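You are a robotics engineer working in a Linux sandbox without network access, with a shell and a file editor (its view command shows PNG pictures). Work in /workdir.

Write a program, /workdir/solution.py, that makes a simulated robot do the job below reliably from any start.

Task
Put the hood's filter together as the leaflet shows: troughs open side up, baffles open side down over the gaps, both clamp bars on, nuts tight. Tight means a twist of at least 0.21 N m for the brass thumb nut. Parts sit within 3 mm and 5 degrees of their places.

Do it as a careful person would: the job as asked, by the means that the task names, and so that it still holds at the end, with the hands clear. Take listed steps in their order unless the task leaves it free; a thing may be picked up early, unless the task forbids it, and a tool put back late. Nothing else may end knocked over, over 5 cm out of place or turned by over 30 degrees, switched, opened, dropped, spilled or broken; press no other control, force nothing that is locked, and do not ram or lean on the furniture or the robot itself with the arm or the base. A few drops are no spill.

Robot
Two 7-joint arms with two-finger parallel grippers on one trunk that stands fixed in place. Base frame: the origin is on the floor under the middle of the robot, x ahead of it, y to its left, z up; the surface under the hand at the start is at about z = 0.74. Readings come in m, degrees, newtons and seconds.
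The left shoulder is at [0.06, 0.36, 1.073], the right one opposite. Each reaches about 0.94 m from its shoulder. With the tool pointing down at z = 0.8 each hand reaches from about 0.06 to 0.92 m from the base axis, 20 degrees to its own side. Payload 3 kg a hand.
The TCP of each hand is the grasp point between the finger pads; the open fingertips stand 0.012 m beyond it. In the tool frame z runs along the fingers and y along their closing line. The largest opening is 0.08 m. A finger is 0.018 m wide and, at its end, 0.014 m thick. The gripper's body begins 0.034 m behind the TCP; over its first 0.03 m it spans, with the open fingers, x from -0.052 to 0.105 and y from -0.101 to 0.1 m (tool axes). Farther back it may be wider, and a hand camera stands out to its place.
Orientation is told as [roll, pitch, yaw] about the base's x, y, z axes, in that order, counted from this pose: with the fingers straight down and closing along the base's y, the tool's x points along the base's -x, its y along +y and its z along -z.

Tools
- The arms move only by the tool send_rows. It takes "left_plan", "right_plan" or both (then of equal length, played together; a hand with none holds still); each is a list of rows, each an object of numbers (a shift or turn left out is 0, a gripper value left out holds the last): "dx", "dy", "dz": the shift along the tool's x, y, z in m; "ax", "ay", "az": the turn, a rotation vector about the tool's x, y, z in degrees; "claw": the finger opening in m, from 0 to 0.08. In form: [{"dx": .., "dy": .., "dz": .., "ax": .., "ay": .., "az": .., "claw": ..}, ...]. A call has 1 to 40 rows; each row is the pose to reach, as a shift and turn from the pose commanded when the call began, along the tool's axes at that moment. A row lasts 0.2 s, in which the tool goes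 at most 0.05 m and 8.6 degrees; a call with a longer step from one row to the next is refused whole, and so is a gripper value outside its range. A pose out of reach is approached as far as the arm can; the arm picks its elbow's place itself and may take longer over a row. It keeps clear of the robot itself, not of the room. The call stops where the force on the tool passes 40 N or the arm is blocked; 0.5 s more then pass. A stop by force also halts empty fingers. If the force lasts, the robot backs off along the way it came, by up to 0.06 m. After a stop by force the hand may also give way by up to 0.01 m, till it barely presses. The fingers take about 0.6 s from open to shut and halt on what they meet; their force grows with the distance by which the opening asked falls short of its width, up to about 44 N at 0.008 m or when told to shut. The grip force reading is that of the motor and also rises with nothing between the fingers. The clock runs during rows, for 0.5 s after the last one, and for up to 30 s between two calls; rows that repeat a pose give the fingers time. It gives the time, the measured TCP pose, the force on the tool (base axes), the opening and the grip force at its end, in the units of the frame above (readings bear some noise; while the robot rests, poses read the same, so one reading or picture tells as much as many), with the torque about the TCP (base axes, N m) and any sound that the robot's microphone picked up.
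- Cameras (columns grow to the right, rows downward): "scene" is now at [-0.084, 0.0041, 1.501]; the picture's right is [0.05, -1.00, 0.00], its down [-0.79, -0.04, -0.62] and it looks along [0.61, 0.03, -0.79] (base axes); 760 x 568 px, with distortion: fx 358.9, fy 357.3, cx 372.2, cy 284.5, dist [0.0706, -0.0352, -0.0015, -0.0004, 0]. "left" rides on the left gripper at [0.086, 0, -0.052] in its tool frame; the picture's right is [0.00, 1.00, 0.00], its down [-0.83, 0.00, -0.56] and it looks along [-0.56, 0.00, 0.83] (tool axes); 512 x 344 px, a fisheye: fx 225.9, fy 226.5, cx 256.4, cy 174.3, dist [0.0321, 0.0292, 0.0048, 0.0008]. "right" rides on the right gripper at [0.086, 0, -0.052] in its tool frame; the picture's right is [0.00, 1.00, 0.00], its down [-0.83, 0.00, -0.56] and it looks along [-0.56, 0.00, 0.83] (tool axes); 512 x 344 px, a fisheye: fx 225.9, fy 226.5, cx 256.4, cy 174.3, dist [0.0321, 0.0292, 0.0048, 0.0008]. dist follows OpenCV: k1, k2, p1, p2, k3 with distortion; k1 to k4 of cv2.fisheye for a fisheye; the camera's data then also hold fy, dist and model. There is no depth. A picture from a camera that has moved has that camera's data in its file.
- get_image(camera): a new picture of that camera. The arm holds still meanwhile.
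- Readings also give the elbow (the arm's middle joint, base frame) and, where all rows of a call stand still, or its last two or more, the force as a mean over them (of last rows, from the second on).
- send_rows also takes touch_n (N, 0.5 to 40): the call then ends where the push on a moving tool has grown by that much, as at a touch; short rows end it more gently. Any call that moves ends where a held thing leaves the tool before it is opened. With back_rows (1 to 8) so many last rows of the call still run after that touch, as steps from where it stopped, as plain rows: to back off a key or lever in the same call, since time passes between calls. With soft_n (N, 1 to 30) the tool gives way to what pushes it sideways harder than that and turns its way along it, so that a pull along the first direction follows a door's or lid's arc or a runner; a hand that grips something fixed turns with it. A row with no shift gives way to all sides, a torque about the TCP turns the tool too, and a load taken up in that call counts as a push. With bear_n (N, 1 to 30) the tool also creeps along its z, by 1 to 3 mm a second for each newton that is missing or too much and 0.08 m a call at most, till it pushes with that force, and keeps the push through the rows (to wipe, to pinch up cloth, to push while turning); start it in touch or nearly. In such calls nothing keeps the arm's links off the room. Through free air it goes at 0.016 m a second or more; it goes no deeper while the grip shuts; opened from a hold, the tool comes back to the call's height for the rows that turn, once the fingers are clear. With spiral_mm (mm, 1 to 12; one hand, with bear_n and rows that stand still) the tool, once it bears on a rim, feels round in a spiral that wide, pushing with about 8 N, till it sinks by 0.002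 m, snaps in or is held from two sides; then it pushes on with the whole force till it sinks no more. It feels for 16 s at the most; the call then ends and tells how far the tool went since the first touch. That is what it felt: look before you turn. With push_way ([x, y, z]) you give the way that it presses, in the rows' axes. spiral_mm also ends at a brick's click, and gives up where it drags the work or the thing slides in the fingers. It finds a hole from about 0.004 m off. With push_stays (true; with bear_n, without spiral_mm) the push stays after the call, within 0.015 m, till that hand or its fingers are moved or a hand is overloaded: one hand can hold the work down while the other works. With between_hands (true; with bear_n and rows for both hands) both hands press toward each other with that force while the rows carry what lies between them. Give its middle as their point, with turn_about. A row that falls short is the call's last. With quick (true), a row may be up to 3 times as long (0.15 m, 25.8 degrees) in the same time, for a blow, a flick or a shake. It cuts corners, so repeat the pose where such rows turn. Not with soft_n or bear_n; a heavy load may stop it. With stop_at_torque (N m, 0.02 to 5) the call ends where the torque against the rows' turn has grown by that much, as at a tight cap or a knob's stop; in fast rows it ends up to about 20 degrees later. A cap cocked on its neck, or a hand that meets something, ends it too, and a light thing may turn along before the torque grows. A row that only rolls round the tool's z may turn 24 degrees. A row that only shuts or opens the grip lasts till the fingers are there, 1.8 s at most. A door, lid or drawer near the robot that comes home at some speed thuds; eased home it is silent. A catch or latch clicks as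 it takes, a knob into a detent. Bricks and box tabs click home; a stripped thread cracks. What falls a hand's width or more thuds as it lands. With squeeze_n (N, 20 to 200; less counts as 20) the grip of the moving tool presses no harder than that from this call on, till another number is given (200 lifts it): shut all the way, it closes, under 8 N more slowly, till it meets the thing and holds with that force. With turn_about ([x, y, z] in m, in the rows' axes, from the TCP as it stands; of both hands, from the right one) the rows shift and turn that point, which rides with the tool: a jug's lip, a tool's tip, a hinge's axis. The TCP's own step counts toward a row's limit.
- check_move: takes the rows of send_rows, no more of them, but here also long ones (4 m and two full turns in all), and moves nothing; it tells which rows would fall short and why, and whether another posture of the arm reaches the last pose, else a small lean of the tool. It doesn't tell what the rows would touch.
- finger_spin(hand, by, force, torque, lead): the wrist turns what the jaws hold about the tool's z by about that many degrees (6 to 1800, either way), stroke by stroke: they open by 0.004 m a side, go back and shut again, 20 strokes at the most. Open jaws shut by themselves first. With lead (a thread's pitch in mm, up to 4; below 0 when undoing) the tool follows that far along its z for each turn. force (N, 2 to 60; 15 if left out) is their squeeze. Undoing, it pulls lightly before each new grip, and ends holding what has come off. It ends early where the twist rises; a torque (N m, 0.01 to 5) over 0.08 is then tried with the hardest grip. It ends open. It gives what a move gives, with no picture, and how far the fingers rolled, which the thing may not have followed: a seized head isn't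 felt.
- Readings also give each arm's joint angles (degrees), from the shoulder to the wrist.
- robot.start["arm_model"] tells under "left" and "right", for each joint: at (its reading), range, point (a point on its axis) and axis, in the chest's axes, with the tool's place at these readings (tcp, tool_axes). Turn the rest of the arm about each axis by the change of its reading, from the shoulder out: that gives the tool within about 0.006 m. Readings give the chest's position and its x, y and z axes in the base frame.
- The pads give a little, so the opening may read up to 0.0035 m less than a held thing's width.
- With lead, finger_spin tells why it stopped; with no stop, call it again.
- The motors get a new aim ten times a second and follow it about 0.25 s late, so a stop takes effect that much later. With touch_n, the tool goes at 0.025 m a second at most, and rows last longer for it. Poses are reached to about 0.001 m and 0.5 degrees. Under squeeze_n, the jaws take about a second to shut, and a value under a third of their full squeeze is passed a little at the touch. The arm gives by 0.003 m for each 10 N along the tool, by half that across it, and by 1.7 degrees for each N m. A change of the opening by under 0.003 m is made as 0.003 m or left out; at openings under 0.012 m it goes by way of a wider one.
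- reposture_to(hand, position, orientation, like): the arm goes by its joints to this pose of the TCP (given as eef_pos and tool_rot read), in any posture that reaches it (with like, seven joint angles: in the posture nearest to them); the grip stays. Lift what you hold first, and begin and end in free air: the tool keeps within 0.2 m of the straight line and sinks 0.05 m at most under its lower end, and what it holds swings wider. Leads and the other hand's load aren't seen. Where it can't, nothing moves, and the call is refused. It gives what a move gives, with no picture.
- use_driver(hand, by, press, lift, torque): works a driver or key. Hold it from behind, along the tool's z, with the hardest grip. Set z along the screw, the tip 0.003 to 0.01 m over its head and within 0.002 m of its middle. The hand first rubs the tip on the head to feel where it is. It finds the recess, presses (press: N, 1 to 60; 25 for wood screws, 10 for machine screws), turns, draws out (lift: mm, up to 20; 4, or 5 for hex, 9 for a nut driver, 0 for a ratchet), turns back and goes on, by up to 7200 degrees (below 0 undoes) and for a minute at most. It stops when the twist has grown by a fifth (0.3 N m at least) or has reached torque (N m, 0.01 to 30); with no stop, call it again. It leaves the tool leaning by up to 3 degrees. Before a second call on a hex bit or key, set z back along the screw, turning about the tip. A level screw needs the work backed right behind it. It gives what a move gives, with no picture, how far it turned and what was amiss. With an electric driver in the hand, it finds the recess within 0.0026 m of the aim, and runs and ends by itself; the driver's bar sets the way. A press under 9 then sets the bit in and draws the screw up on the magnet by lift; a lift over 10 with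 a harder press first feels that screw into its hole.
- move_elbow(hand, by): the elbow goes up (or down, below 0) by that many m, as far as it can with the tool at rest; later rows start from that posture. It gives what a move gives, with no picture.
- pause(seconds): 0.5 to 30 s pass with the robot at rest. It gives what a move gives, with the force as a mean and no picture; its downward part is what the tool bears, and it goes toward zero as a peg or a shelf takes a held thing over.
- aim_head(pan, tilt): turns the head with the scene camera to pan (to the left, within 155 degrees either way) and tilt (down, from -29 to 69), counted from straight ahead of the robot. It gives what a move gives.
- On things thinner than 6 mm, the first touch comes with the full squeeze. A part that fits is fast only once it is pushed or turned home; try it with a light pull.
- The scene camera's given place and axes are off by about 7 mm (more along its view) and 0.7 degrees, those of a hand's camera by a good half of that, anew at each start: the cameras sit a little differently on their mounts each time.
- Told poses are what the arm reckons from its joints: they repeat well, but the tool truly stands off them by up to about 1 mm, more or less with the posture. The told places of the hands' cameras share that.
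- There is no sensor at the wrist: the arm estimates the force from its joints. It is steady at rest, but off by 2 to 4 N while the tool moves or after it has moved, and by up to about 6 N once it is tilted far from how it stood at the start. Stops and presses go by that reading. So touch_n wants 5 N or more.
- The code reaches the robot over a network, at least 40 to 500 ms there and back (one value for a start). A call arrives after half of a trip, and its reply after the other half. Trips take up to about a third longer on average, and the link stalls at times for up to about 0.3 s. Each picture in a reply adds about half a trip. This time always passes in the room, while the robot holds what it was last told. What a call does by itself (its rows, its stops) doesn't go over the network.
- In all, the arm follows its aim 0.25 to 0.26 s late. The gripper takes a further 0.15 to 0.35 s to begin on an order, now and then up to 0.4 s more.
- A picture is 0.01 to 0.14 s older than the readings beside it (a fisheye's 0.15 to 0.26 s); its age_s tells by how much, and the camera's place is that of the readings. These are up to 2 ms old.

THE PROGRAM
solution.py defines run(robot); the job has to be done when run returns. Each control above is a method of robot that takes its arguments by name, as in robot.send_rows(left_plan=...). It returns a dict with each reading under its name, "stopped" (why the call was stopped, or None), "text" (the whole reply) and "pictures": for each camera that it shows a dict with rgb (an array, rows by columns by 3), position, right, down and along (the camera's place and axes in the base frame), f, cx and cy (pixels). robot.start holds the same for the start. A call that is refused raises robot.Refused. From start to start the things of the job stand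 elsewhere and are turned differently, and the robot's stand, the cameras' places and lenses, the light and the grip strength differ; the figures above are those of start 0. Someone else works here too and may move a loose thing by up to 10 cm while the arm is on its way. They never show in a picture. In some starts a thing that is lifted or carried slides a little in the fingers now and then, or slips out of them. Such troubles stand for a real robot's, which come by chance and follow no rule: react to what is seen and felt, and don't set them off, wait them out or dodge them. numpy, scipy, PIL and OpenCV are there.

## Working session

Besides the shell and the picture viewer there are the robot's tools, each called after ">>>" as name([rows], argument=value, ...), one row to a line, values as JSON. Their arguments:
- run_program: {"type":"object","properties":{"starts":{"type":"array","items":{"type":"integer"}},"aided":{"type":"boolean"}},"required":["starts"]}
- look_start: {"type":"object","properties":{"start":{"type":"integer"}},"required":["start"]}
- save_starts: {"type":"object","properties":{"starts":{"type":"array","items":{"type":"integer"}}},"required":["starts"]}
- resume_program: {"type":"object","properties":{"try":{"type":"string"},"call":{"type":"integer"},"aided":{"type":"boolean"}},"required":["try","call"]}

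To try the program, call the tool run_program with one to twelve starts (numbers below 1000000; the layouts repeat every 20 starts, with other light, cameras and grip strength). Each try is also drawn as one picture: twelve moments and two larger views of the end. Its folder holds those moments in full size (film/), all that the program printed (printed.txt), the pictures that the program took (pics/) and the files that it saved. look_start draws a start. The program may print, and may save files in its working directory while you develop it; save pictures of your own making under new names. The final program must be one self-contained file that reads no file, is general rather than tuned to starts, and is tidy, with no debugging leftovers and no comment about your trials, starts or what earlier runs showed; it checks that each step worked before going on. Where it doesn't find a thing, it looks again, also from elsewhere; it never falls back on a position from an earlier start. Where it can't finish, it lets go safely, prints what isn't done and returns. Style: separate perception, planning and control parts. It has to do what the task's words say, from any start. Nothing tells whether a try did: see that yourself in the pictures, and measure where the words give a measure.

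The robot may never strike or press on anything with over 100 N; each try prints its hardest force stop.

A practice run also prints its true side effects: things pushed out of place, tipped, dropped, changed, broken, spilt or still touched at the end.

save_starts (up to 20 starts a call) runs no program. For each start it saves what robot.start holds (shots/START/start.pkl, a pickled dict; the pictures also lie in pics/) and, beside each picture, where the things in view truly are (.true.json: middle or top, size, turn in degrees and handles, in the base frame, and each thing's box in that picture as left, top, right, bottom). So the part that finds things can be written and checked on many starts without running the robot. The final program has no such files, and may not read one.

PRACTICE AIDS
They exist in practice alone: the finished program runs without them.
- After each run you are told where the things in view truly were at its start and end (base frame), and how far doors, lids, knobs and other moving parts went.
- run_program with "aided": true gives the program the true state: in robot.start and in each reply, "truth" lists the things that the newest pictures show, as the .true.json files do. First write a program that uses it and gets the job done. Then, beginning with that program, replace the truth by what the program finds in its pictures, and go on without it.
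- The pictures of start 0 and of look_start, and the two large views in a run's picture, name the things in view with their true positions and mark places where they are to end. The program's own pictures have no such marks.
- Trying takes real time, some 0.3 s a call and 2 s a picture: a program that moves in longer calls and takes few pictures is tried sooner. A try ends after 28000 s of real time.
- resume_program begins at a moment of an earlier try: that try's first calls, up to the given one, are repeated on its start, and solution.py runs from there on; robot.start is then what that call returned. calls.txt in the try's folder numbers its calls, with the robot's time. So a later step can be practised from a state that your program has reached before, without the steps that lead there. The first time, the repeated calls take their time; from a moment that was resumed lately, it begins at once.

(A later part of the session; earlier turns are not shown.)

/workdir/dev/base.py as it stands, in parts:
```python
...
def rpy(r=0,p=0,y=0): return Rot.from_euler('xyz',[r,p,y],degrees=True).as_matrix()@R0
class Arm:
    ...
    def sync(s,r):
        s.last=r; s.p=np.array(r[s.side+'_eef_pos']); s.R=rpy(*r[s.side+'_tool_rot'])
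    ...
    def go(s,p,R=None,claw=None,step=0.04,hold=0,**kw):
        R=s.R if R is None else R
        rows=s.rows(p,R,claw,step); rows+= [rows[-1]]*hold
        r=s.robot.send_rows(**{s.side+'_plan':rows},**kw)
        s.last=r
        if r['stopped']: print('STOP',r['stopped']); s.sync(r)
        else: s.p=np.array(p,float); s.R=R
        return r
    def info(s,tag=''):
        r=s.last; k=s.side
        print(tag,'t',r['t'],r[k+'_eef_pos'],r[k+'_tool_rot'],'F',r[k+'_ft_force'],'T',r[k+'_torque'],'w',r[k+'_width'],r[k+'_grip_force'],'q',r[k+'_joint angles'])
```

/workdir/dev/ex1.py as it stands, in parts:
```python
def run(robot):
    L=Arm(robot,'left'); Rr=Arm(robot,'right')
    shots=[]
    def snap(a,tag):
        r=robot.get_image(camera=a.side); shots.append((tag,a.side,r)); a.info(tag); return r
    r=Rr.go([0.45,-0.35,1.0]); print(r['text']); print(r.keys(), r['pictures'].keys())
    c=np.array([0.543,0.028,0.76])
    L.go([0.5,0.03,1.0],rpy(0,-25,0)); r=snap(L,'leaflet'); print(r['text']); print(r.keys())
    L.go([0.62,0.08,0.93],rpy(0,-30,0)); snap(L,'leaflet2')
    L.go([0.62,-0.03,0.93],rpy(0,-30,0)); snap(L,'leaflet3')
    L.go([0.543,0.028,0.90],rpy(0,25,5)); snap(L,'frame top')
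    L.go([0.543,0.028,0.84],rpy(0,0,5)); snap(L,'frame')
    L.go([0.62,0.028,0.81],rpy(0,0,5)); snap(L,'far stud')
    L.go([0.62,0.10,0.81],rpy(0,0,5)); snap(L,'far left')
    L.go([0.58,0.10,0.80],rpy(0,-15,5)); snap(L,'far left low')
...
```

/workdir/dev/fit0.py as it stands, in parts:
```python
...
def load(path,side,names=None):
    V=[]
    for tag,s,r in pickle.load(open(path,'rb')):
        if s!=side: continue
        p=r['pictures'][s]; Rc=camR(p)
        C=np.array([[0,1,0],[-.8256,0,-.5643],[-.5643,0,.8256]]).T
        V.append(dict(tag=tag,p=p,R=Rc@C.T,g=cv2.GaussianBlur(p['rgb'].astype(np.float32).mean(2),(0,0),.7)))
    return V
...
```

View /workdir/tmp/a.png

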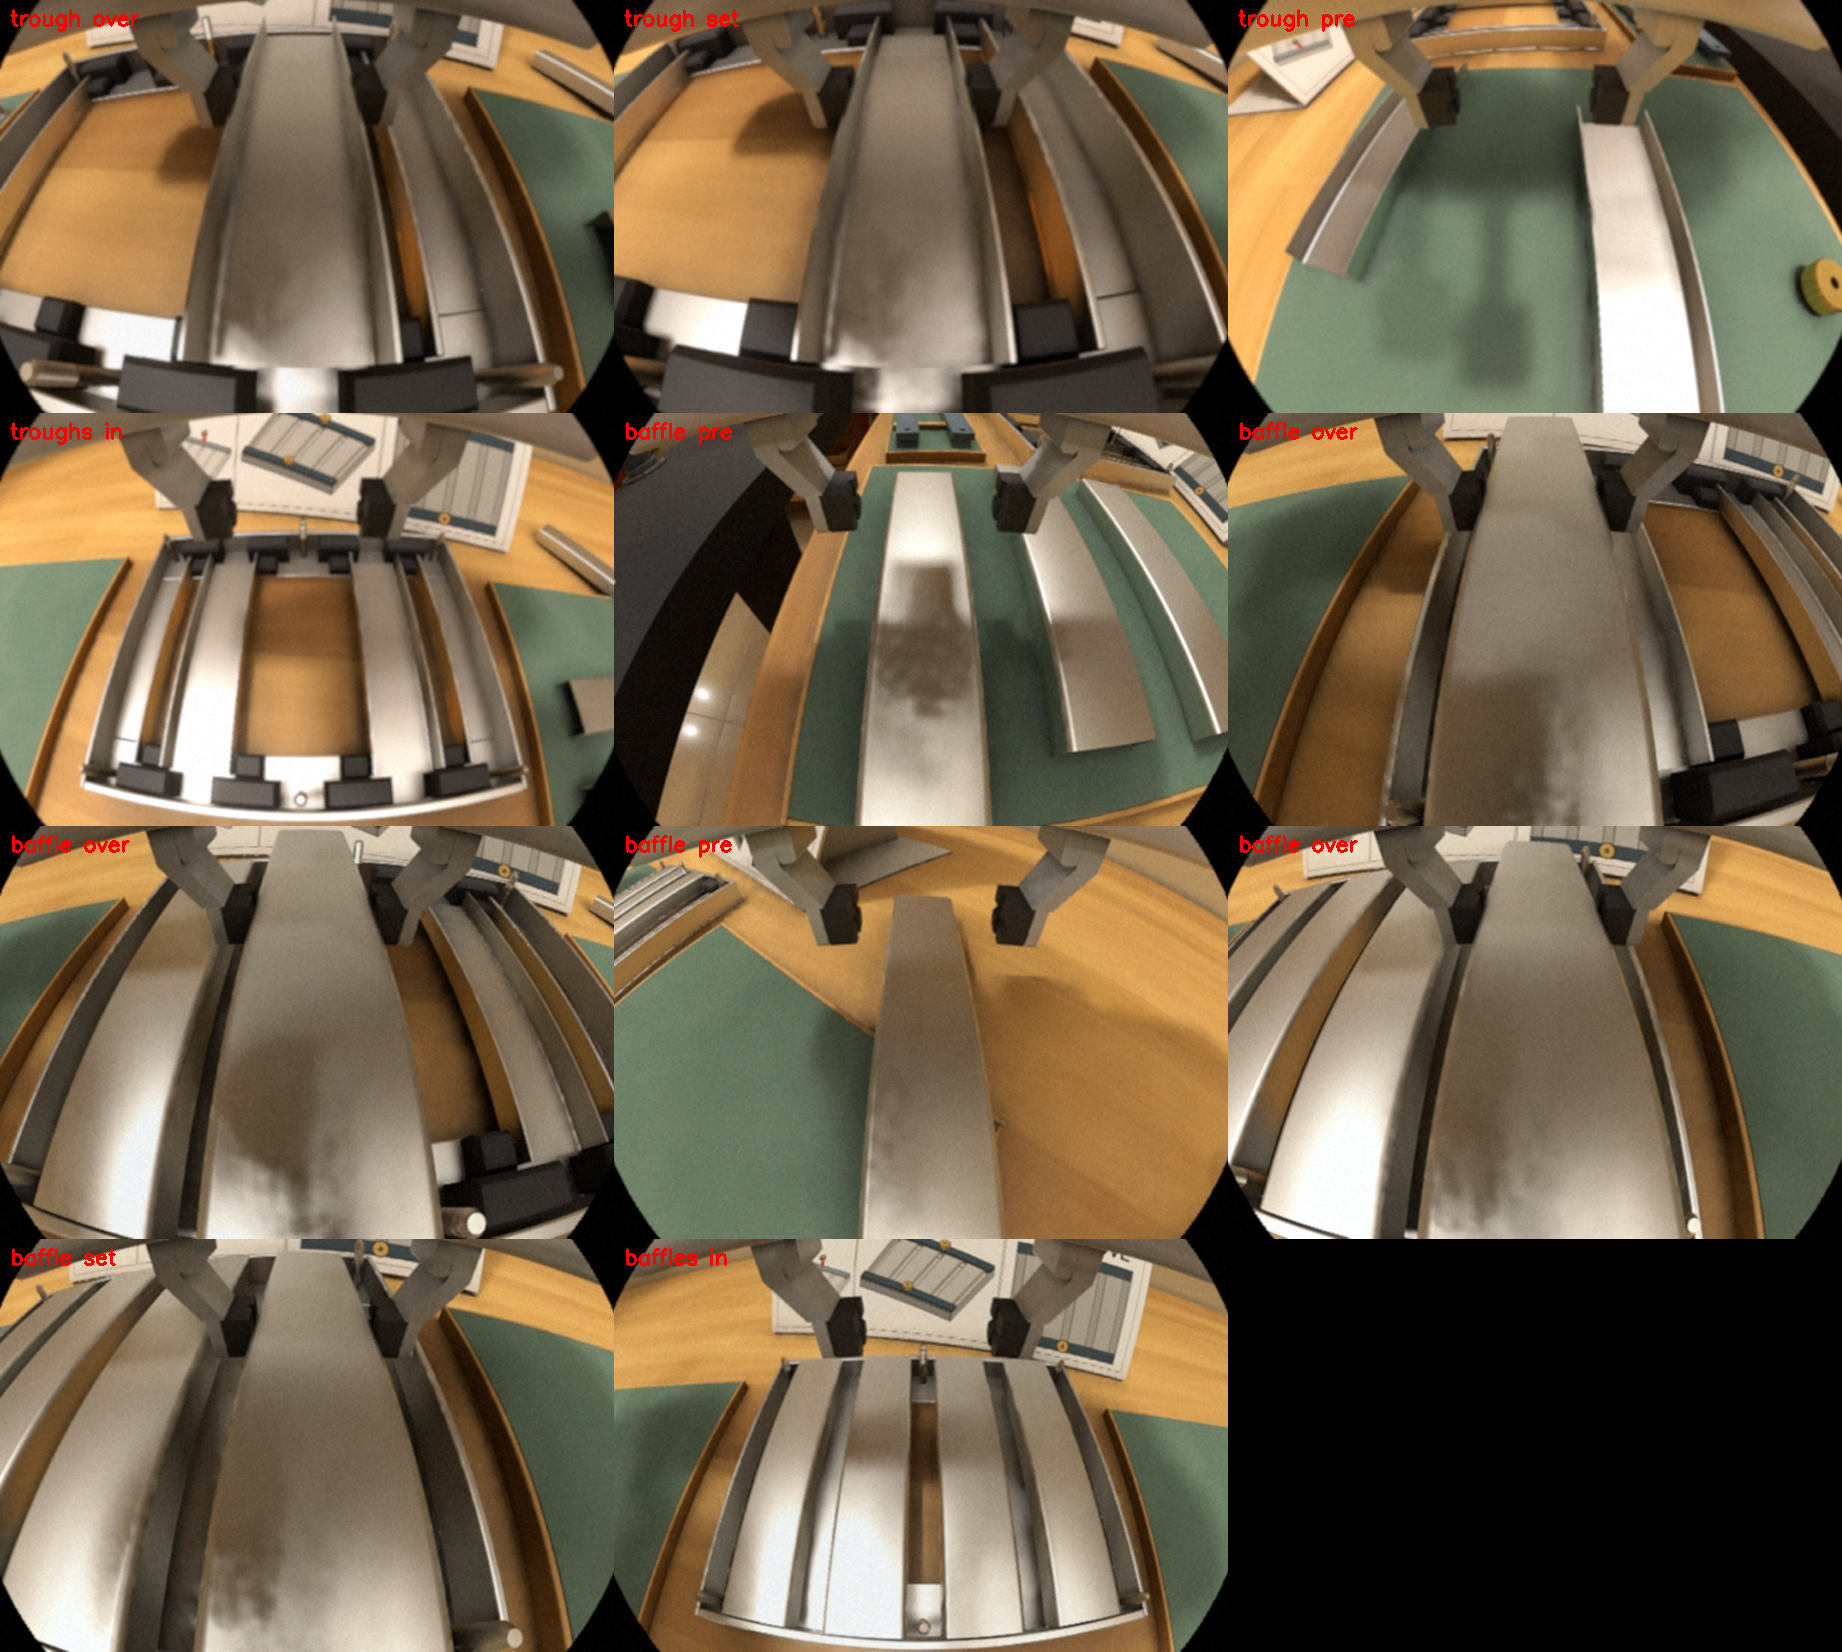

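```bash
cd /workdir; tail -2 runs/003_start0/calls.txt; cat > dev/ex3.py <<'EOF'
def Rz(d): return Rot.from_euler('z',d,degrees=True).as_matrix()
def run(robot):
    L=Arm(robot,'left'); Rr=Arm(robot,'right'); shots=[]
    def snap(a,tag):
        r=robot.get_image(camera=a.side); r['state']=a.last; shots.append((tag,a.side,r)); a.info(tag); pickle.dump(shots,open('shots.pkl','wb')); return r
    def truth(r,n):
        for t in r['truth']:
            if n in t['name'] and 'board' not in t['name']: print('   ',t['name'],t['centre'],t.get('yaw'),t.get('tilt'))
    def grip(a,w):
        a.last=robot.send_rows(**{a.side+'_plan':[{'claw':w}]})
    def extra(r): print('   >>',[l for l in r['text'].split('\n') if not l.startswith(('left_','right_','chest','head','t:'))])
    F=np.array([.543,.0282,.74]); fy=5.24
    fr=lambda x,y,z: F+Rz(fy)@[x,y,z]
    a=L
    for p,X in (((.372,.037),.094),((.317,.032),-.094)):
        p=np.array([*p,.773])
        a.go(p+[0,0,.09],rpy(0,0,-85),claw=.04); a.go(p+[0,0,.04],hold=1); snap(a,'bar pre')
        a.go(p,step=.01,hold=1); grip(a,0); a.info('grip'); a.go(p+[0,0,.08],step=.02); snap(a,'bar held')
        q=fr(X,0,.039)
        a.go(q+[0,0,.06],rpy(0,0,fy-90)); a.go(q+[0,0,.02],step=.01,hold=2); snap(a,'bar over')
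        a.go(q+[0,0,-.004],step=.001,touch_n=6); r=snap(a,'touch'); truth(r,'bar'); truth(r,'leaflet')
        if a.p[2]>q[2]+.002:
            r=robot.send_rows(left_plan=[{}]*3,bear_n=10,spiral_mm=4); extra(r); a.sync(r); r=snap(a,'spiral'); truth(r,'bar')
        grip(a,.034); a.go(a.p+[0,0,.06],step=.015); r=snap(a,'up'); truth(r,'bar'); truth(r,'frame')
    for p,X in (((.342,.395),-.094),((.334,.448),.094)):
        p=np.array([*p,.7675])
        a.go(a.p+[0,0,.03]); a.go(p+[0,0,.09],rpy(0,0,-90),claw=.045); a.go(p+[0,0,.04],hold=1); snap(a,'nut pre')
        a.go(p,step=.01,hold=1); grip(a,0); a.info('grip'); a.go(p+[0,0,.08],step=.02); snap(a,'nut held')
        q=fr(X,0,.042+.0155)
        a.go(q+[0,0,.06],rpy(0,0,fy)); a.go(q+[0,0,.008],step=.01,hold=2); snap(a,'nut over')
        a.go(q+[0,0,-.012],step=.001,touch_n=5); r=snap(a,'touch'); truth(r,'nut')
        for k in range(4):
            r=robot.finger_spin(hand='left',by=720,lead=1.0,torque=.3); extra(r); a.sync(r); r=snap(a,'spin'); truth(r,'nut'); truth(r,'frame'); truth(r,'leaflet')
        a.go(a.p+[0,0,.06],step=.015); r=snap(a,'up'); truth(r,'nut')
        break
EOF
cat dev/base.py dev/ex3.py > solution.py
```

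```text
93 171.7 s get_image
94 174.5 s send_rows
```

>>> resume_program(try="003_start0", call=94, aided=true)

```text
start 0: the program ran to its end; ended at 251 s after 53 calls; force stops 0; side effects: none; picture: runs/004_start0/film.png
truly, at the start (base frame, m): filter frame middle [0.543, 0.028, 0.761], turned -85.0 degrees; short steel trough middle [0.576, 0.304, 0.759], turned -6.0 degrees; short steel trough middle [0.495, 0.332, 0.759], turned 2.0 degrees; short steel trough middle [0.418, 0.324, 0.759], turned 4.0 degrees; long steel baffle middle [0.652, -0.33, 0.757], turned -52.0 degrees; long steel baffle middle [0.499, -0.27, 0.76], turned 1.0 degrees; long steel baffle middle [0.422, -0.267, 0.76], turned 0.0 degrees; long steel baffle middle [0.35, -0.29, 0.76], turned -178.0 degrees; blue clamp bar middle [0.317, 0.032, 0.764], turned -85.0 degrees; blue clamp bar middle [0.372, 0.037, 0.764], turned -85.0 degrees; brass thumb nut middle [0.334, 0.448, 0.759], turned -118.0 degrees; brass thumb nut middle [0.342, 0.395, 0.759], turned -71.0 degrees; filter leaflet middle [0.793, 0.013, 0.873], turned -96.0 degrees; trough board middle [0.457, 0.335, 0.746], turned -88.0 degrees; baffle board middle [0.461, -0.266, 0.746], turned -89.0 degrees; clamp bar board middle [0.344, 0.035, 0.75], turned -85.0 degrees
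truly, at the end (base frame, m): filter frame middle [0.543, 0.028, 0.761], turned -85.0 degrees; short steel trough middle [0.538, 0.088, 0.751], turned 95.0 degrees; short steel trough middle [0.429, 0.38, 0.759], turned 1.0 degrees; short steel trough middle [0.548, -0.031, 0.751], turned 95.0 degrees; long steel baffle middle [0.551, -0.061, 0.758], turned -85.0 degrees; long steel baffle middle [0.545, -0.002, 0.758], turned -85.0 degrees; long steel baffle middle [0.54, 0.058, 0.758], turned -85.0 degrees; long steel baffle middle [0.534, 0.118, 0.758], turned 95.0 degrees; blue clamp bar middle [0.449, 0.02, 0.77], turned -85.0 degrees; blue clamp bar middle [0.636, 0.036, 0.77], turned -85.0 degrees; brass thumb nut middle [0.334, 0.448, 0.759], turned -118.0 degrees; brass thumb nut middle [0.342, 0.395, 0.759], turned -71.0 degrees; clamp bar board middle [0.344, 0.035, 0.75], turned -85.0 degrees; baffle board middle [0.461, -0.266, 0.746], turned -89.0 degrees; teal t-shirt middle [0.595, -0.598, 0.762], its own corners (two of the hem, then the upper outer ends) [[0.618, -0.649, 0.743], [0.589, -0.594, 0.742], [0.657, -0.566, 0.741], [0.48, -0.642, 0.741]], the middle of its top edge [0.56, -0.553, 0.742], 22% lying open; filter leaflet middle [0.793, 0.013, 0.873], turned -96.0 degrees
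 31.0 q [33.4, -36.7, -55.0, 173.2, -48.3, 41.1, -65.0]
nut over t 233.6 [0.4501, 0.0195, 0.8516] [-0.3, -0.1, 5.1] F [1.8, 2.7, 0.8] T [-0.29, 0.21, 0.11] w 0.0 31.4 q [67.7, 18.4, -25.3, 133.8, 15.8, 30.1, 35.0]
touch t 238.7 [0.45, 0.0191, 0.8313] [-0.3, -0.1, 5.1] F [0.2, 2.7, 1.8] T [-0.25, -0.03, 0.17] w 0.0 31.7 q [66.3, 21.3, -23.4, 133.4, 18.2, 27.8, 33.4]
    brass thumb nut [0.334, 0.448, 0.759] -118.0 0
    brass thumb nut [0.342, 0.395, 0.759] -71.0 0
   >> ['fingers rolled: 0.0', 'strokes: 0', 'stopped: the jaws are shut, and hold nothing']
spin t 241.2 [0.4499, 0.0191, 0.8314] [-0.3, -0.1, 5.1] F [0.2, 2.6, 1.6] T [-0.24, -0.02, 0.17] w 0.0 31.6 q [66.3, 21.3, -23.4, 133.4, 18.2, 27.8, 33.4]
    brass thumb nut [0.334, 0.448, 0.759] -118.0 0
    brass thumb nut [0.342, 0.395, 0.759] -71.0 0
    filter frame [0.543, 0.028, 0.761] -85.0 0
    filter leaflet [0.793, 0.013, 0.873] -96.0 0
   >> ['fingers rolled: 0.0', 'strokes: 0', 'stopped: the jaws are shut, and hold nothing']
spin t 243.6 [0.4499, 0.0191, 0.8314] [-0.3, -0.1, 5.1] F [0.3, 2.7, 1.6] T [-0.24, 0.0, 0.17] w 0.0 31.6 q [66.3, 21.3, -23.4, 133.4, 18.2, 27.8, 33.4]
    brass thumb nut [0.334, 0.448, 0.759] -118.0 0
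    brass thumb nut [0.342, 0.395, 0.759] -71.0 0
    filter frame [0.543, 0.028, 0.761] -85.0 0
    filter leaflet [0.793, 0.013, 0.873] -96.0 0
   >> ['fingers rolled: 0.0', 'strokes: 0', 'stopped: the jaws are shut, and hold nothing']
spin t 246.1 [0.4499, 0.0191, 0.8314] [-0.3, -0.1, 5.1] F [0.0, 2.6, 1.6] T [-0.24, -0.02, 0.17] w 0.0 31.6 q [66.3, 21.3, -23.4, 133.4, 18.2, 27.8, 33.4]
    brass thumb nut [0.334, 0.448, 0.759] -118.0 0
    brass thumb nut [0.342, 0.395, 0.759] -71.0 0
    filter frame [0.543, 0.028, 0.761] -85.0 0
    filter leaflet [0.793, 0.013, 0.873] -96.0 0
   >> ['fingers rolled: 0.0', 'strokes: 0', 'stopped: the jaws are shut, and hold nothing']
spin t 248.6 [0.4499, 0.0191, 0.8314] [-0.3, -0.1, 5.1] F [0.1, 2.5, 1.5] T [-0.22, -0.01, 0.17] w 0.0 31.2 q [66.3, 21.3, -23.4, 133.4, 18.2, 27.8, 33.4]
    brass thumb nut [0.334, 0.448, 0.759] -118.0 0
    brass thumb nut [0.342, 0.395, 0.759] -71.0 0
    filter frame [0.543, 0.028, 0.761] -85.0 0
    filter leaflet [0.793, 0.013, 0.873] -96.0 0
up t 250.3 [0.4492, 0.0197, 0.8915] [-0.3, -0.1, 5.1] F [-0.2, 2.7, -0.1] T [-0.39, -0.12, -0.06] w 0.0 31.6 q [69.0, 12.6, -27.3, 134.0, 10.3, 34.8, 38.9]
    brass thumb nut [0.334, 0.448, 0.759] -118.0 0
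    brass thumb nut [0.342, 0.395, 0.759] -71.0 0
```

```bash
cd /workdir; ls runs; cat runs/004*/printed.txt | sed 's/ q \[.*//; s/; the commanded pose now.*//' | cut -c1-400 | head -90
```

```text
002_start0
003_start0
004_start0
bar pre t 179.0 [0.3718, 0.0366, 0.813] [0.0, 0.2, -85.0] F [1.1, 1.4, -0.4] T [-0.11, 0.1, -0.11] w 0.0396 0.1
grip t 182.4 [0.3721, 0.037, 0.7734] [0.1, 0.2, -85.0] F [-0.5, 2.6, 1.6] T [-0.17, -0.18, -0.05] w 0.0228 43.6
bar held t 183.9 [0.3716, 0.0367, 0.8527] [0.0, 0.2, -85.0] F [1.1, 1.6, -1.1] T [-0.28, 0.06, 0.02] w 0.0228 43.5
bar over t 188.1 [0.6367, 0.0366, 0.7991] [0.1, -0.2, -84.7] F [0.4, 1.6, -0.6] T [-0.13, 0.06, 0.02] w 0.0228 44.1
STOP stopped in row 24 (left hand): the force on the tool changed by as much as was asked
touch t 193.8 [0.6366, 0.0361, 0.7796] [0.1, 0.2, -84.7] F [-0.2, 1.8, 1.2] T [-0.27, -0.08, 0.25] w 0.0228 44.0
    blue clamp bar [0.317, 0.032, 0.764] -85.0 0
    blue clamp bar [0.636, 0.036, 0.77] -85.0 0
    filter leaflet [0.793, 0.013, 0.873] -96.0 0
up t 196.8 [0.6366, 0.037, 0.8398] [0.1, 0.2, -84.7] F [-1.6, 1.3, -0.3] T [-0.26, -0.25, -0.15] w 0.0338 0.1
    blue clamp bar [0.317, 0.032, 0.764] -85.0 0
    blue clamp bar [0.636, 0.036, 0.77] -85.0 0
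    filter frame [0.543, 0.028, 0.761] -85.0 0
bar pre t 200.8 [0.317, 0.0329, 0.8132] [-0.1, 0.0, -85.0] F [-0.3, 1.5, 2.0] T [-0.25, -0.19, -0.01] w 0.0398 0.0
grip t 204.2 [0.3168, 0.0329, 0.7732] [-0.1, 0.0, -85.1] F [0.0, 2.6, 2.4] T [-0.17, 0.02, 0.09] w 0.0228 43.5
bar held t 205.7 [0.3172, 0.033, 0.8539] [-0.1, 0.0, -85.0] F [0.0, 2.3, 0.1] T [-0.33, -0.16, -0.16] w 0.0228 44.1
bar over t 209.3 [0.449, 0.0203, 0.7996] [0.0, -0.3, -84.7] F [0.1, 2.1, -1.2] T [-0.25, -0.03, -0.01] w 0.0228 43.7
STOP stopped in row 24 (left hand): the force on the tool changed by as much as was asked
touch t 215.0 [0.4493, 0.0205, 0.78] [0.0, -0.1, -84.7] F [1.2, 0.4, 0.9] T [0.06, 0.11, 0.07] w 0.0228 44.2
    blue clamp bar [0.449, 0.02, 0.771] -85.0 0
    blue clamp bar [0.636, 0.036, 0.77] -85.0 0
    filter leaflet [0.793, 0.013, 0.873] -96.0 0
up t 218.1 [0.4493, 0.0203, 0.8395] [0.0, -0.1, -84.6] F [0.1, 2.1, 0.6] T [-0.25, -0.04, -0.17] w 0.0338 0.0
    blue clamp bar [0.449, 0.02, 0.77] -85.0 0
    blue clamp bar [0.636, 0.036, 0.77] -85.0 0
    filter frame [0.543, 0.028, 0.761] -85.0 0
nut pre t 223.4 [0.3429, 0.3947, 0.8137] [-0.2, 0.0, -89.9] F [-0.8, 1.7, 1.2] T [-0.17, -0.13, -0.01] w 0.0449 0.0
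grip t 226.3 [0.3427, 0.3948, 0.8137] [-0.2, 0.0, -89.9] F [-0.4, 1.7, 0.7] T [-0.15, -0.08, -0.03] w 0.0 31.5
nut held t 227.8 [0.3423, 0.3949, 0.8933] [-0.1, 0.0, -89.9] F [-1.1, 0.4, 0.2] T [-0.24, -0.18, -0.08] w 0.0 31.0
nut over t 233.6 [0.4501, 0.0195, 0.8516] [-0.3, -0.1, 5.1] F [1.8, 2.7, 0.8] T [-0.29, 0.21, 0.11] w 0.0 31.4
touch t 238.7 [0.45, 0.0191, 0.8313] [-0.3, -0.1, 5.1] F [0.2, 2.7, 1.8] T [-0.25, -0.03, 0.17] w 0.0 31.7
    brass thumb nut [0.334, 0.448, 0.759] -118.0 0
    brass thumb nut [0.342, 0.395, 0.759] -71.0 0
   >> ['fingers rolled: 0.0', 'strokes: 0', 'stopped: the jaws are shut, and hold nothing']
spin t 241.2 [0.4499, 0.0191, 0.8314] [-0.3, -0.1, 5.1] F [0.2, 2.6, 1.6] T [-0.24, -0.02, 0.17] w 0.0 31.6
    brass thumb nut [0.334, 0.448, 0.759] -118.0 0
    brass thumb nut [0.342, 0.395, 0.759] -71.0 0
    filter frame [0.543, 0.028, 0.761] -85.0 0
    filter leaflet [0.793, 0.013, 0.873] -96.0 0
   >> ['fingers rolled: 0.0', 'strokes: 0', 'stopped: the jaws are shut, and hold nothing']
spin t 243.6 [0.4499, 0.0191, 0.8314] [-0.3, -0.1, 5.1] F [0.3, 2.7, 1.6] T [-0.24, 0.0, 0.17] w 0.0 31.6
    brass thumb nut [0.334, 0.448, 0.759] -118.0 0
    brass thumb nut [0.342, 0.395, 0.759] -71.0 0
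    filter frame [0.543, 0.028, 0.761] -85.0 0
    filter leaflet [0.793, 0.013, 0.873] -96.0 0
   >> ['fingers rolled: 0.0', 'strokes: 0', 'stopped: the jaws are shut, and hold nothing']
spin t 246.1 [0.4499, 0.0191, 0.8314] [-0.3, -0.1, 5.1] F [0.0, 2.6, 1.6] T [-0.24, -0.02, 0.17] w 0.0 31.6
    brass thumb nut [0.334, 0.448, 0.759] -118.0 0
    brass thumb nut [0.342, 0.395, 0.759] -71.0 0
    filter frame [0.543, 0.028, 0.761] -85.0 0
    filter leaflet [0.793, 0.013, 0.873] -96.0 0
   >> ['fingers rolled: 0.0', 'strokes: 0', 'stopped: the jaws are shut, and hold nothing']
spin t 248.6 [0.4499, 0.0191, 0.8314] [-0.3, -0.1, 5.1] F [0.1, 2.5, 1.5] T [-0.22, -0.01, 0.17] w 0.0 31.2
    brass thumb nut [0.334, 0.448, 0.759] -118.0 0
    brass thumb nut [0.342, 0.395, 0.759] -71.0 0
    filter frame [0.543, 0.028, 0.761] -85.0 0
    filter leaflet [0.793, 0.013, 0.873] -96.0 0
up t 250.3 [0.4492, 0.0197, 0.8915] [-0.3, -0.1, 5.1] F [-0.2, 2.7, -0.1] T [-0.39, -0.12, -0.06] w 0.0 31.6
    brass thumb nut [0.334, 0.448, 0.759] -118.0 0
    brass thumb nut [0.342, 0.395, 0.759] -71.0 0
```

```bash
cd /workdir; sed -n '118,126p' runs/004_start0/calls.txt; wc -l runs/004_start0/calls.txt; grep -n "" runs/004_start0/calls.txt | sed -n '24,32p'; cat >> dev/base.py <<'EOF'
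def Rz(d): return Rot.from_euler('z',d,degrees=True).as_matrix()
class Kin:
    def __init__(s,start,side):
        m=start['arm_model'][side]; C=np.array(start['chest axes']).T; o=np.array(start['chest position'])
        s.q0=np.radians(m['at']); s.lim=np.radians(m['range']); s.pt=np.array(m['point'])@C.T+o; s.ax=np.array(m['axis'])@C.T
        s.ax/=np.linalg.norm(s.ax,axis=1)[:,None]; s.p=C@m['tcp']+o; s.R=C@np.array(m['tool_axes']).T
    def fk(s,q):
        R=np.eye(3); t=np.zeros(3); P=[]; A=[]
        for a,p,d in zip(s.ax,s.pt,q-s.q0):
            P.append(R@p+t); A.append(R@a); Q=cv2.Rodrigues(a*d)[0]; t=t+R@(p-Q@p); R=R@Q
        p=R@s.p+t; P=np.array(P); A=np.array(A)
        return p,R@s.R,np.vstack([np.cross(A,p-P).T,A.T]),P
    def ik(s,p,R,q,n=40):
        q=q.copy()
        for _ in range(n):
            pp,RR,J,_=s.fk(q); e=np.r_[p-pp,cv2.Rodrigues(R@RR.T)[0].ravel()]
            if np.abs(e).max()<2e-4: return q
            d=J.T@np.linalg.solve(J@J.T+1e-4*np.eye(6),e); q=q+d*min(1,.5/np.abs(d).max())
        return None
    def family(s,p,R,q,step=.12,n=60):
        out=[]; q=s.ik(p,R,q)
        if q is None: return out
        for sg in (1,-1):
            c=q; prev=None
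            for _ in range(n):
                v=np.linalg.svd(s.fk(c)[2])[2][-1]
                v=v*(sg*np.sign(v[0]) if prev is None else np.sign(v@prev)); prev=v
                c=s.ik(p,R,c+step*v)
                if c is None: break
                out.append(c)
        return out
EOF
cat > dev/t3.py <<'EOF'
from base import *
st=pickle.load(open('shots/0/start.pkl','rb')); K=Kin(st,'left')
q=np.radians([-95.6, -31.4, 112.6, 165.1, 87.1, 28.8, -66.1]); print(K.fk(q)[0])
np.set_printoptions(suppress=True,linewidth=200)
for p in ([.342,.395,.767],[.245,.327,.767]):
  print(p)
  fam=K.family(np.array(p),rpy(0,0,0),K.q0)
  for q in fam[0:60:5]+fam[60::5]: print(np.degrees(q).round(0),K.fk(q)[3][3].round(2),K.fk(q)[3][4].round(2))
EOF
python3 dev/t3.py
```

```text
118 209.3 s send_rows
119 209.5 s get_image
120 215.0 s send_rows
121 215.2 s get_image
122 216.4 s send_rows
123 218.1 s send_rows
124 218.2 s get_image
125 219.2 s send_rows
126 222.2 s send_rows
147 runs/004_start0/calls.txt
24:24 48.2 s send_rows
25:25 48.3 s get_image
26:26 49.9 s send_rows
27:27 51.6 s send_rows
28:28 55.1 s send_rows
29:29 56.4 s send_rows
30:30 58.3 s send_rows
31:31 60.1 s send_rows
32:32 61.6 s send_rows
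[0.34241579 0.39625292 0.78481553]
[0.342, 0.395, 0.767]
[ -6.  12.  -3. 173.  -8.  -5.  -1.] [0.21 0.38 1.36] [0.25 0.39 0.97]
[ -5.  13. -12. 171. -35.  -5.  19.] [0.21 0.39 1.36] [0.26 0.42 0.97]
[-13.  14.  -9. 167. -60.  -2.  38.] [0.21 0.41 1.36] [0.27 0.45 0.97]
[-34.  15.   9. 164. -76.   2.  50.] [0.2  0.44 1.36] [0.29 0.46 0.97]
[-58.  18.  31. 163. -83.   9.  55.] [0.18 0.48 1.35] [0.29 0.47 0.97]
[-81.  26.  51. 163. -89.  20.  56.] [0.15 0.53 1.34] [0.29 0.47 0.97]
[-99.  42.  65. 163. -96.  37.  55.] [0.1  0.61 1.28] [0.29 0.47 0.97]
[-111.   64.   69.  164. -103.   59.   51.] [0.02 0.66 1.19] [0.29 0.46 0.97]
[-121.   86.   68.  166. -111.   81.   46.] [-0.04  0.67  1.06] [0.28 0.46 0.97]
[-131.  107.   62.  167. -121.  101.   37.] [-0.08  0.63  0.94] [0.27 0.45 0.97]
[-145.  124.   50.  170. -135.  117.   26.] [-0.09  0.55  0.85] [0.26 0.43 0.97]
[-161.  134.   32.  171. -151.  127.   14.] [-0.09  0.46  0.8 ] [0.26 0.42 0.97]
[ -7.  12.   1. 173.   2.  -5.  -9.] [0.21 0.38 1.36] [0.26 0.38 0.97]
[ -9.  13.  10. 171.  29.  -5. -28.] [0.21 0.37 1.36] [0.26 0.35 0.97]
[ -4.  14.  11. 168.  55.  -3. -48.] [0.22 0.36 1.36] [0.28 0.33 0.97]
[ 14.  15.  -4. 165.  73.   1. -62.] [0.22 0.33 1.36] [0.3  0.32 0.97]
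[ 38.  17. -25. 164.  82.   7. -68.] [0.21 0.29 1.35] [0.31 0.31 0.97]
[ 61.  23. -46. 163.  88.  17. -70.] [0.2  0.23 1.34] [0.31 0.31 0.97]
[ 82.  37. -62. 163.  94.  33. -70.] [0.17 0.15 1.3 ] [0.31 0.31 0.97]
[ 95.  58. -69. 164. 101.  54. -67.] [0.11 0.07 1.21] [0.31 0.31 0.97]
[104.  81. -69. 165. 109.  76. -61.] [0.06 0.03 1.09] [0.3  0.32 0.97]
[115. 103. -64. 167. 118.  97. -54.] [0.   0.06 0.97] [0.29 0.32 0.97]
[127. 121. -53. 169. 131. 114. -43.] [-0.04  0.12  0.87] [0.28 0.33 0.97]
[143. 132. -37. 171. 147. 125. -31.] [-0.06  0.21  0.81] [0.27 0.35 0.97]
[0.245, 0.327, 0.767]
[ 12.  13.  -2. 187.  -1. -19.  11.] [0.21 0.33 1.36] [0.16 0.34 0.97]
[ 30.  14. -24. 186. -17. -20.  22.] [0.21 0.32 1.36] [0.16 0.36 0.97]
[ 45.  18. -44. 185. -35. -21.  35.] [0.21 0.29 1.36] [0.17 0.38 0.97]
[ 56.  26. -58. 182. -55. -27.  53.] [0.22 0.25 1.34] [0.19 0.4  0.97]
[ 68.  43. -65. 178. -67. -42.  71.] [0.22 0.17 1.28] [0.22 0.41 0.97]
[ 78.  64. -66. 175. -68. -62.  84.] [0.19 0.08 1.18] [0.24 0.41 0.97]
[ 88.  87. -64. 172. -64. -83.  95.] [0.15 0.05 1.06] [0.25 0.41 0.97]
[  98.  108.  -59.  169.  -57. -102.  108.] [0.09 0.07 0.94] [0.27 0.41 0.97]
[ 111.  127.  -53.  166.  -46. -118.  123.] [0.04 0.13 0.84] [0.29 0.4  0.97]
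[ 127.  142.  -44.  163.  -34. -129.  142.] [0.02 0.21 0.79] [0.31 0.38 0.97]
[ 147.  151.  -32.  161.  -21. -134.  160.] [0.01 0.27 0.76] [0.33 0.36 0.97]
[ 169.  156.  -16.  160.   -9. -136.  177.] [0.01 0.33 0.75] [0.33 0.33 0.97]
[  4.  13.   7. 187.   5. -19.   7.] [0.21 0.34 1.36] [0.16 0.34 0.97]
[-13.  14.  29. 186.  21. -20.  -4.] [0.21 0.35 1.36] [0.16 0.32 0.97]
[-27.  19.  48. 184.  40. -22. -19.] [0.23 0.38 1.35] [0.16 0.3  0.97]
[-39.  29.  60. 181.  59. -30. -37.] [0.25 0.42 1.33] [0.18 0.27 0.97]
[-50.  47.  66. 177.  68. -46. -54.] [0.28 0.51 1.26] [0.19 0.26 0.97]
[-60.  69.  66. 174.  68. -67. -66.] [0.28 0.59 1.15] [0.21 0.25 0.97]
[-70.  92.  63. 172.  63. -88. -77.] [0.24 0.63 1.03] [0.23 0.24 0.97]
[ -81.  113.   58.  169.   55. -106.  -91.] [0.17 0.62 0.91] [0.25 0.24 0.97]
[ -94.  131.   51.  166.   44. -121. -107.] [0.11 0.57 0.83] [0.27 0.24 0.97]
[-111.  144.   42.  163.   31. -130. -126.] [0.06 0.51 0.78] [0.3  0.26 0.97]
[-131.  153.   28.  161.   18. -135. -144.] [0.04 0.45 0.76] [0.32 0.28 0.97]
[-154.  156.   12.  160.    7. -137. -160.] [0.02 0.4  0.75] [0.33 0.3  0.97]
```

```bash
cd /workdir; cat > dev/ex4.py <<'EOF'
def run(robot):
    L=Arm(robot,'left'); Rr=Arm(robot,'right'); shots=[]
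    def snap(a,tag):
        r=robot.get_image(camera=a.side); r['state']=a.last; shots.append((tag,a.side,r)); a.info(tag); pickle.dump(shots,open('shots.pkl','wb')); return r
    def truth(r,*ns):
        print('   ',[(t['name'].split()[-1],t['centre'],t.get('yaw'),t.get('tilt')) for t in r['truth'] if t['name'].split()[-1] in ns])
    def grip(a,w):
        a.last=robot.send_rows(**{a.side+'_plan':[{'claw':w}]})
    def extra(r): print('   >>',[l for l in r['text'].split('\n') if not l.startswith(('left_','right_','chest','head','t:'))])
    F=np.array([.543,.0282,.74]); fy=5.24
    fr=lambda x,y,z: F+Rz(fy)@[x,y,z]
    a=L
    r=robot.pause(seconds=.5); a.sync(r)
    for p,X in (((.342,.395),-.094),((.334,.448),.094)):
        p=np.array([*p,.7675])
        a.go(a.p+[0,0,.05],claw=.045)
        r=robot.reposture_to(hand='left',position=list(p+[0,0,.11]),orientation=[0,0,0],like=[-58,10,31,163,-83,9,55]); a.sync(r); a.info('rep'); extra(r)
        a.go(p+[0,0,.04],rpy(),hold=1); a.info('pre')
        r=robot.check_move(left_plan=[{'dz':.04},{'dz':-.04},{'dx':-.1,'dy':-.4,'dz':-.04}]); print(r)
        a.go(p,step=.01,hold=1); grip(a,0); a.info('grip'); a.go(p+[0,0,.08],step=.02); snap(a,'nut held')
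        q=fr(X,0,.042+.0155)
        a.go(q+[0,0,.04],rpy(0,0,fy)); a.go(q+[0,0,.008],step=.01,hold=2); snap(a,'nut over')
        a.go(q+[0,0,-.012],step=.001,touch_n=5); r=snap(a,'touch'); truth(r,'nut')
        for k in range(5):
            r=robot.finger_spin(hand='left',by=[360,720,1080,1080,360][k],lead=1.0,torque=.3); extra(r); a.sync(r); tx=r['text']; r=snap(a,'spin'); truth(r,'nut','frame','leaflet')
            if 'stopped' in tx: break
        a.go(a.p+[0,0,.06],step=.015); r=snap(a,'up'); truth(r,'nut')
    a.go([.6,.02,.85],rpy(0,0,-96),claw=.03); a.go([.62,.03,.815])
    a.go([.66,.026,.815],step=.001,touch_n=5); r=snap(a,'leaf'); truth(r,'leaflet')
    a.go([.6,.03,.85])
EOF
cat dev/base.py dev/ex4.py > solution.py
```

```text
(no output)
```

>>> resume_program(try="004_start0", call=124, aided=true)

```text
start 0: the program crashed; ended at 221 s after 3 calls; force stops 0; side effects: none; picture: runs/005_start0/film.png
truly, at the start (base frame, m): filter frame middle [0.543, 0.028, 0.761], turned -85.0 degrees; short steel trough middle [0.576, 0.304, 0.759], turned -6.0 degrees; short steel trough middle [0.495, 0.332, 0.759], turned 2.0 degrees; short steel trough middle [0.418, 0.324, 0.759], turned 4.0 degrees; long steel baffle middle [0.652, -0.33, 0.757], turned -52.0 degrees; long steel baffle middle [0.499, -0.27, 0.76], turned 1.0 degrees; long steel baffle middle [0.422, -0.267, 0.76], turned 0.0 degrees; long steel baffle middle [0.35, -0.29, 0.76], turned -178.0 degrees; blue clamp bar middle [0.317, 0.032, 0.764], turned -85.0 degrees; blue clamp bar middle [0.372, 0.037, 0.764], turned -85.0 degrees; brass thumb nut middle [0.334, 0.448, 0.759], turned -118.0 degrees; brass thumb nut middle [0.342, 0.395, 0.759],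 turned -71.0 degrees; filter leaflet middle [0.793, 0.013, 0.873], turned -96.0 degrees; trough board middle [0.457, 0.335, 0.746], turned -88.0 degrees; baffle board middle [0.461, -0.266, 0.746], turned -89.0 degrees; clamp bar board middle [0.344, 0.035, 0.75], turned -85.0 degrees
truly, at the end (base frame, m): filter frame middle [0.543, 0.028, 0.761], turned -85.0 degrees; short steel trough middle [0.538, 0.088, 0.751], turned 95.0 degrees; short steel trough middle [0.429, 0.38, 0.759], turned 1.0 degrees; short steel trough middle [0.548, -0.031, 0.751], turned 95.0 degrees; long steel baffle middle [0.551, -0.061, 0.758], turned -85.0 degrees; long steel baffle middle [0.545, -0.002, 0.758], turned -85.0 degrees; long steel baffle middle [0.54, 0.058, 0.758], turned -85.0 degrees; long steel baffle middle [0.534, 0.118, 0.758], turned 95.0 degrees; blue clamp bar middle [0.449, 0.02, 0.77], turned -85.0 degrees; blue clamp bar middle [0.636, 0.036, 0.77], turned -85.0 degrees; brass thumb nut middle [0.334, 0.448, 0.759], turned -118.0 degrees; brass thumb nut middle [0.342, 0.395, 0.759], turned -71.0 degrees; clamp bar board middle [0.344, 0.035, 0.75], turned -85.0 degrees; baffle board middle [0.461, -0.266, 0.746], turned -89.0 degrees; teal t-shirt middle [0.595, -0.598, 0.762], its own corners (two of the hem, then the upper outer ends) [[0.618, -0.649, 0.743], [0.589, -0.594, 0.742], [0.657, -0.566, 0.741], [0.48, -0.642, 0.741]], the middle of its top edge [0.56, -0.553, 0.742], 22% lying open; filter leaflet middle [0.793, 0.013, 0.873], turned -96.0 degrees
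Traceback (most recent call last):
  File "solution.py", line 78, in run
    r=robot.reposture_to(hand='left',position=list(p+[0,0,.11]),orientation=[0,0,0],like=[-58,10,31,163,-83,9,55]); a.sync(r); a.info('rep'); extra(r)
Refused: it found no way there; nothing moved
```

```bash
cd /workdir; cat runs/005*/printed.txt | sed 's/; the commanded pose now.*//' | cut -c1-600 | head -40
```

```text
Traceback (most recent call last):
  File "solution.py", line 78, in run
    r=robot.reposture_to(hand='left',position=list(p+[0,0,.11]),orientation=[0,0,0],like=[-58,10,31,163,-83,9,55]); a.sync(r); a.info('rep'); extra(r)
Refused: it found no way there; nothing moved
```

```bash
cd /workdir; python3 - <<'EOF'
s=open('dev/ex4.py').read()
s=s.replace("""        r=robot.reposture_to(hand='left',position=list(p+[0,0,.11]),orientation=[0,0,0],like=[-58,10,31,163,-83,9,55]); a.sync(r); a.info('rep'); extra(r)
""","""        a.info('before')
        def chk(p,R):
            d=a.R.T@(np.array(p)-a.p); rv=Rot.from_matrix(a.R.T@R).as_rotvec(degrees=True)
            r=robot.check_move(left_plan=[dict(zip(['dx','dy','dz','ax','ay','az'],map(float,list(d)+list(rv))))]); print('CHECK',p,{k:v for k,v in r.items() if k!='truth'})
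        if X<0: chk(p,rpy()); chk([.245,.327,.767],rpy()); chk([.5,.3,.8],rpy())
        for h,like in ((.11,[-40,5,15,163,-80,9,55]),(.11,[30,10,-20,163,80,9,-65]),(.2,[30,0,-20,163,60,19,-55]),(.11,None)):
            try:
                r=robot.reposture_to(hand='left',position=list(p+[0,0,h]),orientation=[0,0,0],**({'like':like} if like else {})); a.sync(r); a.info('rep'); extra(r); print(h,like); break
            except robot.Refused as e: print('refused',h,like,e)
""").replace("print(r)\n","print(r['text'])\n")
open('dev/ex4.py','w').write(s)
EOF
cat dev/base.py dev/ex4.py > solution.py
```

```text
(no output)
```

>>> resume_program(try="004_start0", call=124, aided=true)

```text
start 0: the program crashed; ended at 277 s after 41 calls; force stops 0; side effects: none; picture: runs/006_start0/film.png
truly, at the start (base frame, m): filter frame middle [0.543, 0.028, 0.761], turned -85.0 degrees; short steel trough middle [0.576, 0.304, 0.759], turned -6.0 degrees; short steel trough middle [0.495, 0.332, 0.759], turned 2.0 degrees; short steel trough middle [0.418, 0.324, 0.759], turned 4.0 degrees; long steel baffle middle [0.652, -0.33, 0.757], turned -52.0 degrees; long steel baffle middle [0.499, -0.27, 0.76], turned 1.0 degrees; long steel baffle middle [0.422, -0.267, 0.76], turned 0.0 degrees; long steel baffle middle [0.35, -0.29, 0.76], turned -178.0 degrees; blue clamp bar middle [0.317, 0.032, 0.764], turned -85.0 degrees; blue clamp bar middle [0.372, 0.037, 0.764], turned -85.0 degrees; brass thumb nut middle [0.334, 0.448, 0.759], turned -118.0 degrees; brass thumb nut middle [0.342, 0.395, 0.759], turned -71.0 degrees; filter leaflet middle [0.793, 0.013, 0.873], turned -96.0 degrees; trough board middle [0.457, 0.335, 0.746], turned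 -88.0 degrees; baffle board middle [0.461, -0.266, 0.746], turned -89.0 degrees; clamp bar board middle [0.344, 0.035, 0.75], turned -85.0 degrees
truly, at the end (base frame, m): filter frame middle [0.543, 0.028, 0.761], turned -85.0 degrees; short steel trough middle [0.538, 0.088, 0.751], turned 95.0 degrees; short steel trough middle [0.429, 0.38, 0.759], turned 1.0 degrees; short steel trough middle [0.548, -0.031, 0.751], turned 95.0 degrees; long steel baffle middle [0.551, -0.061, 0.758], turned -85.0 degrees; long steel baffle middle [0.545, -0.002, 0.758], turned -85.0 degrees; long steel baffle middle [0.54, 0.058, 0.758], turned -85.0 degrees; long steel baffle middle [0.534, 0.118, 0.758], turned 95.0 degrees; blue clamp bar middle [0.449, 0.02, 0.77], turned -85.0 degrees; blue clamp bar middle [0.636, 0.036, 0.77], turned -85.0 degrees; brass thumb nut middle [0.334, 0.448, 0.759], turned -118.0 degrees; brass thumb nut middle [0.342, 0.395, 0.759], turned -71.0 degrees; filter leaflet middle [0.793, 0.013, 0.873], turned -96.0 degrees; baffle board middle [0.461, -0.266, 0.746], turned -89.0 degrees; clamp bar board middle [0.344, 0.035, 0.75], turned -85.0 degrees; teal t-shirt middle [0.595, -0.598, 0.762], its own corners (two of the hem, then the upper outer ends) [[0.618, -0.649, 0.743], [0.589, -0.594, 0.742], [0.657, -0.566, 0.741], [0.48, -0.642, 0.741]], the middle of its top edge [0.56, -0.553, 0.742], 22% lying open
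-40, 5, 15, 163, -80, 9, 55]
pre t 250.9 [0.3339, 0.4481, 0.8113] [-0.2, 0.1, 0.0] F [-0.3, 1.7, 1.7] T [-0.34, -0.03, -0.01] w 0.0453 0.1 q [54.5, -4.0, -81.4, 173.6, -28.4, 8.2, 1.2]
left hand would fall short: row 1 (row 1: joint 4 at its end (1 is at the shoulder); short by 0.039 m and 0.0 degrees; another posture of the arm reaches the last pose)
grip t 253.7 [0.3344, 0.4477, 0.8107] [-0.1, 0.2, 0.0] F [0.0, 2.7, 0.7] T [-0.41, -0.09, -0.01] w 0.0 34.1 q [56.7, -3.4, -82.7, 173.8, -25.9, 7.6, -0.4]
nut held t 255.3 [0.3338, 0.4484, 0.8906] [0.0, 0.2, 0.0] F [1.2, 1.3, -1.6] T [-0.19, -0.01, 0.01] w 0.0 33.7 q [24.4, -35.9, -56.8, 172.6, -49.1, 40.5, 14.7]
nut over t 262.2 [0.637, 0.0371, 0.8487] [-0.1, 0.0, 5.3] F [-1.2, 2.4, 0.4] T [-0.33, -0.29, 0.0] w 0.0 33.6 q [61.2, 42.8, -36.3, 100.0, 32.7, 48.1, 15.0]
touch t 267.4 [0.6371, 0.0368, 0.829] [-0.1, -0.1, 5.3] F [0.1, 2.3, 0.8] T [-0.28, -0.11, -0.04] w 0.0 34.0 q [60.2, 44.7, -34.9, 99.5, 33.7, 46.5, 14.5]
    [('nut', [0.334, 0.448, 0.759], -118.0, 0), ('nut', [0.342, 0.395, 0.759], -71.0, 0)]
   >> ['fingers rolled: 0.0', 'strokes: 0', 'stopped: the jaws are shut, and hold nothing']
spin t 269.8 [0.6372, 0.0368, 0.8292] [-0.1, -0.1, 5.3] F [-0.1, 2.3, 0.7] T [-0.29, -0.14, -0.04] w 0.0 34.1 q [60.2, 44.7, -34.9, 99.5, 33.7, 46.5, 14.5]
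    [('frame', [0.543, 0.028, 0.761], -85.0, 0), ('nut', [0.334, 0.448, 0.759], -118.0, 0), ('nut', [0.342, 0.395, 0.759], -71.0, 0), ('leaflet', [0.793, 0.013, 0.873], -96.0, 0)]
up t 271.5 [0.6367, 0.0369, 0.8888] [-0.1, -0.1, 5.3] F [-0.8, 2.7, -1.2] T [-0.3, -0.32, -0.03] w 0.0 33.8 q [62.1, 38.6, -37.7, 100.2, 29.4, 51.3, 16.9]
    [('nut', [0.334, 0.448, 0.759], -118.0, 0), ('nut', [0.342, 0.395, 0.759], -71.0, 0)]
Traceback (most recent call last):
  File "solution.py", line 98, in run
    a.go([.66,.026,.815],step=.001,touch_n=5); r=snap(a,'leaf'); truth(r,'leaflet')
    ~~~~^^^^^^^^^^^^^^^^^^^^^^^^^^^^^^^^^^^^^
  File "solution.py", line 23, in go
    r=s.robot.send_rows(**{s.side+'_plan':rows},**kw)
Refused: the rows must be a list of 1 to 40 entries
```

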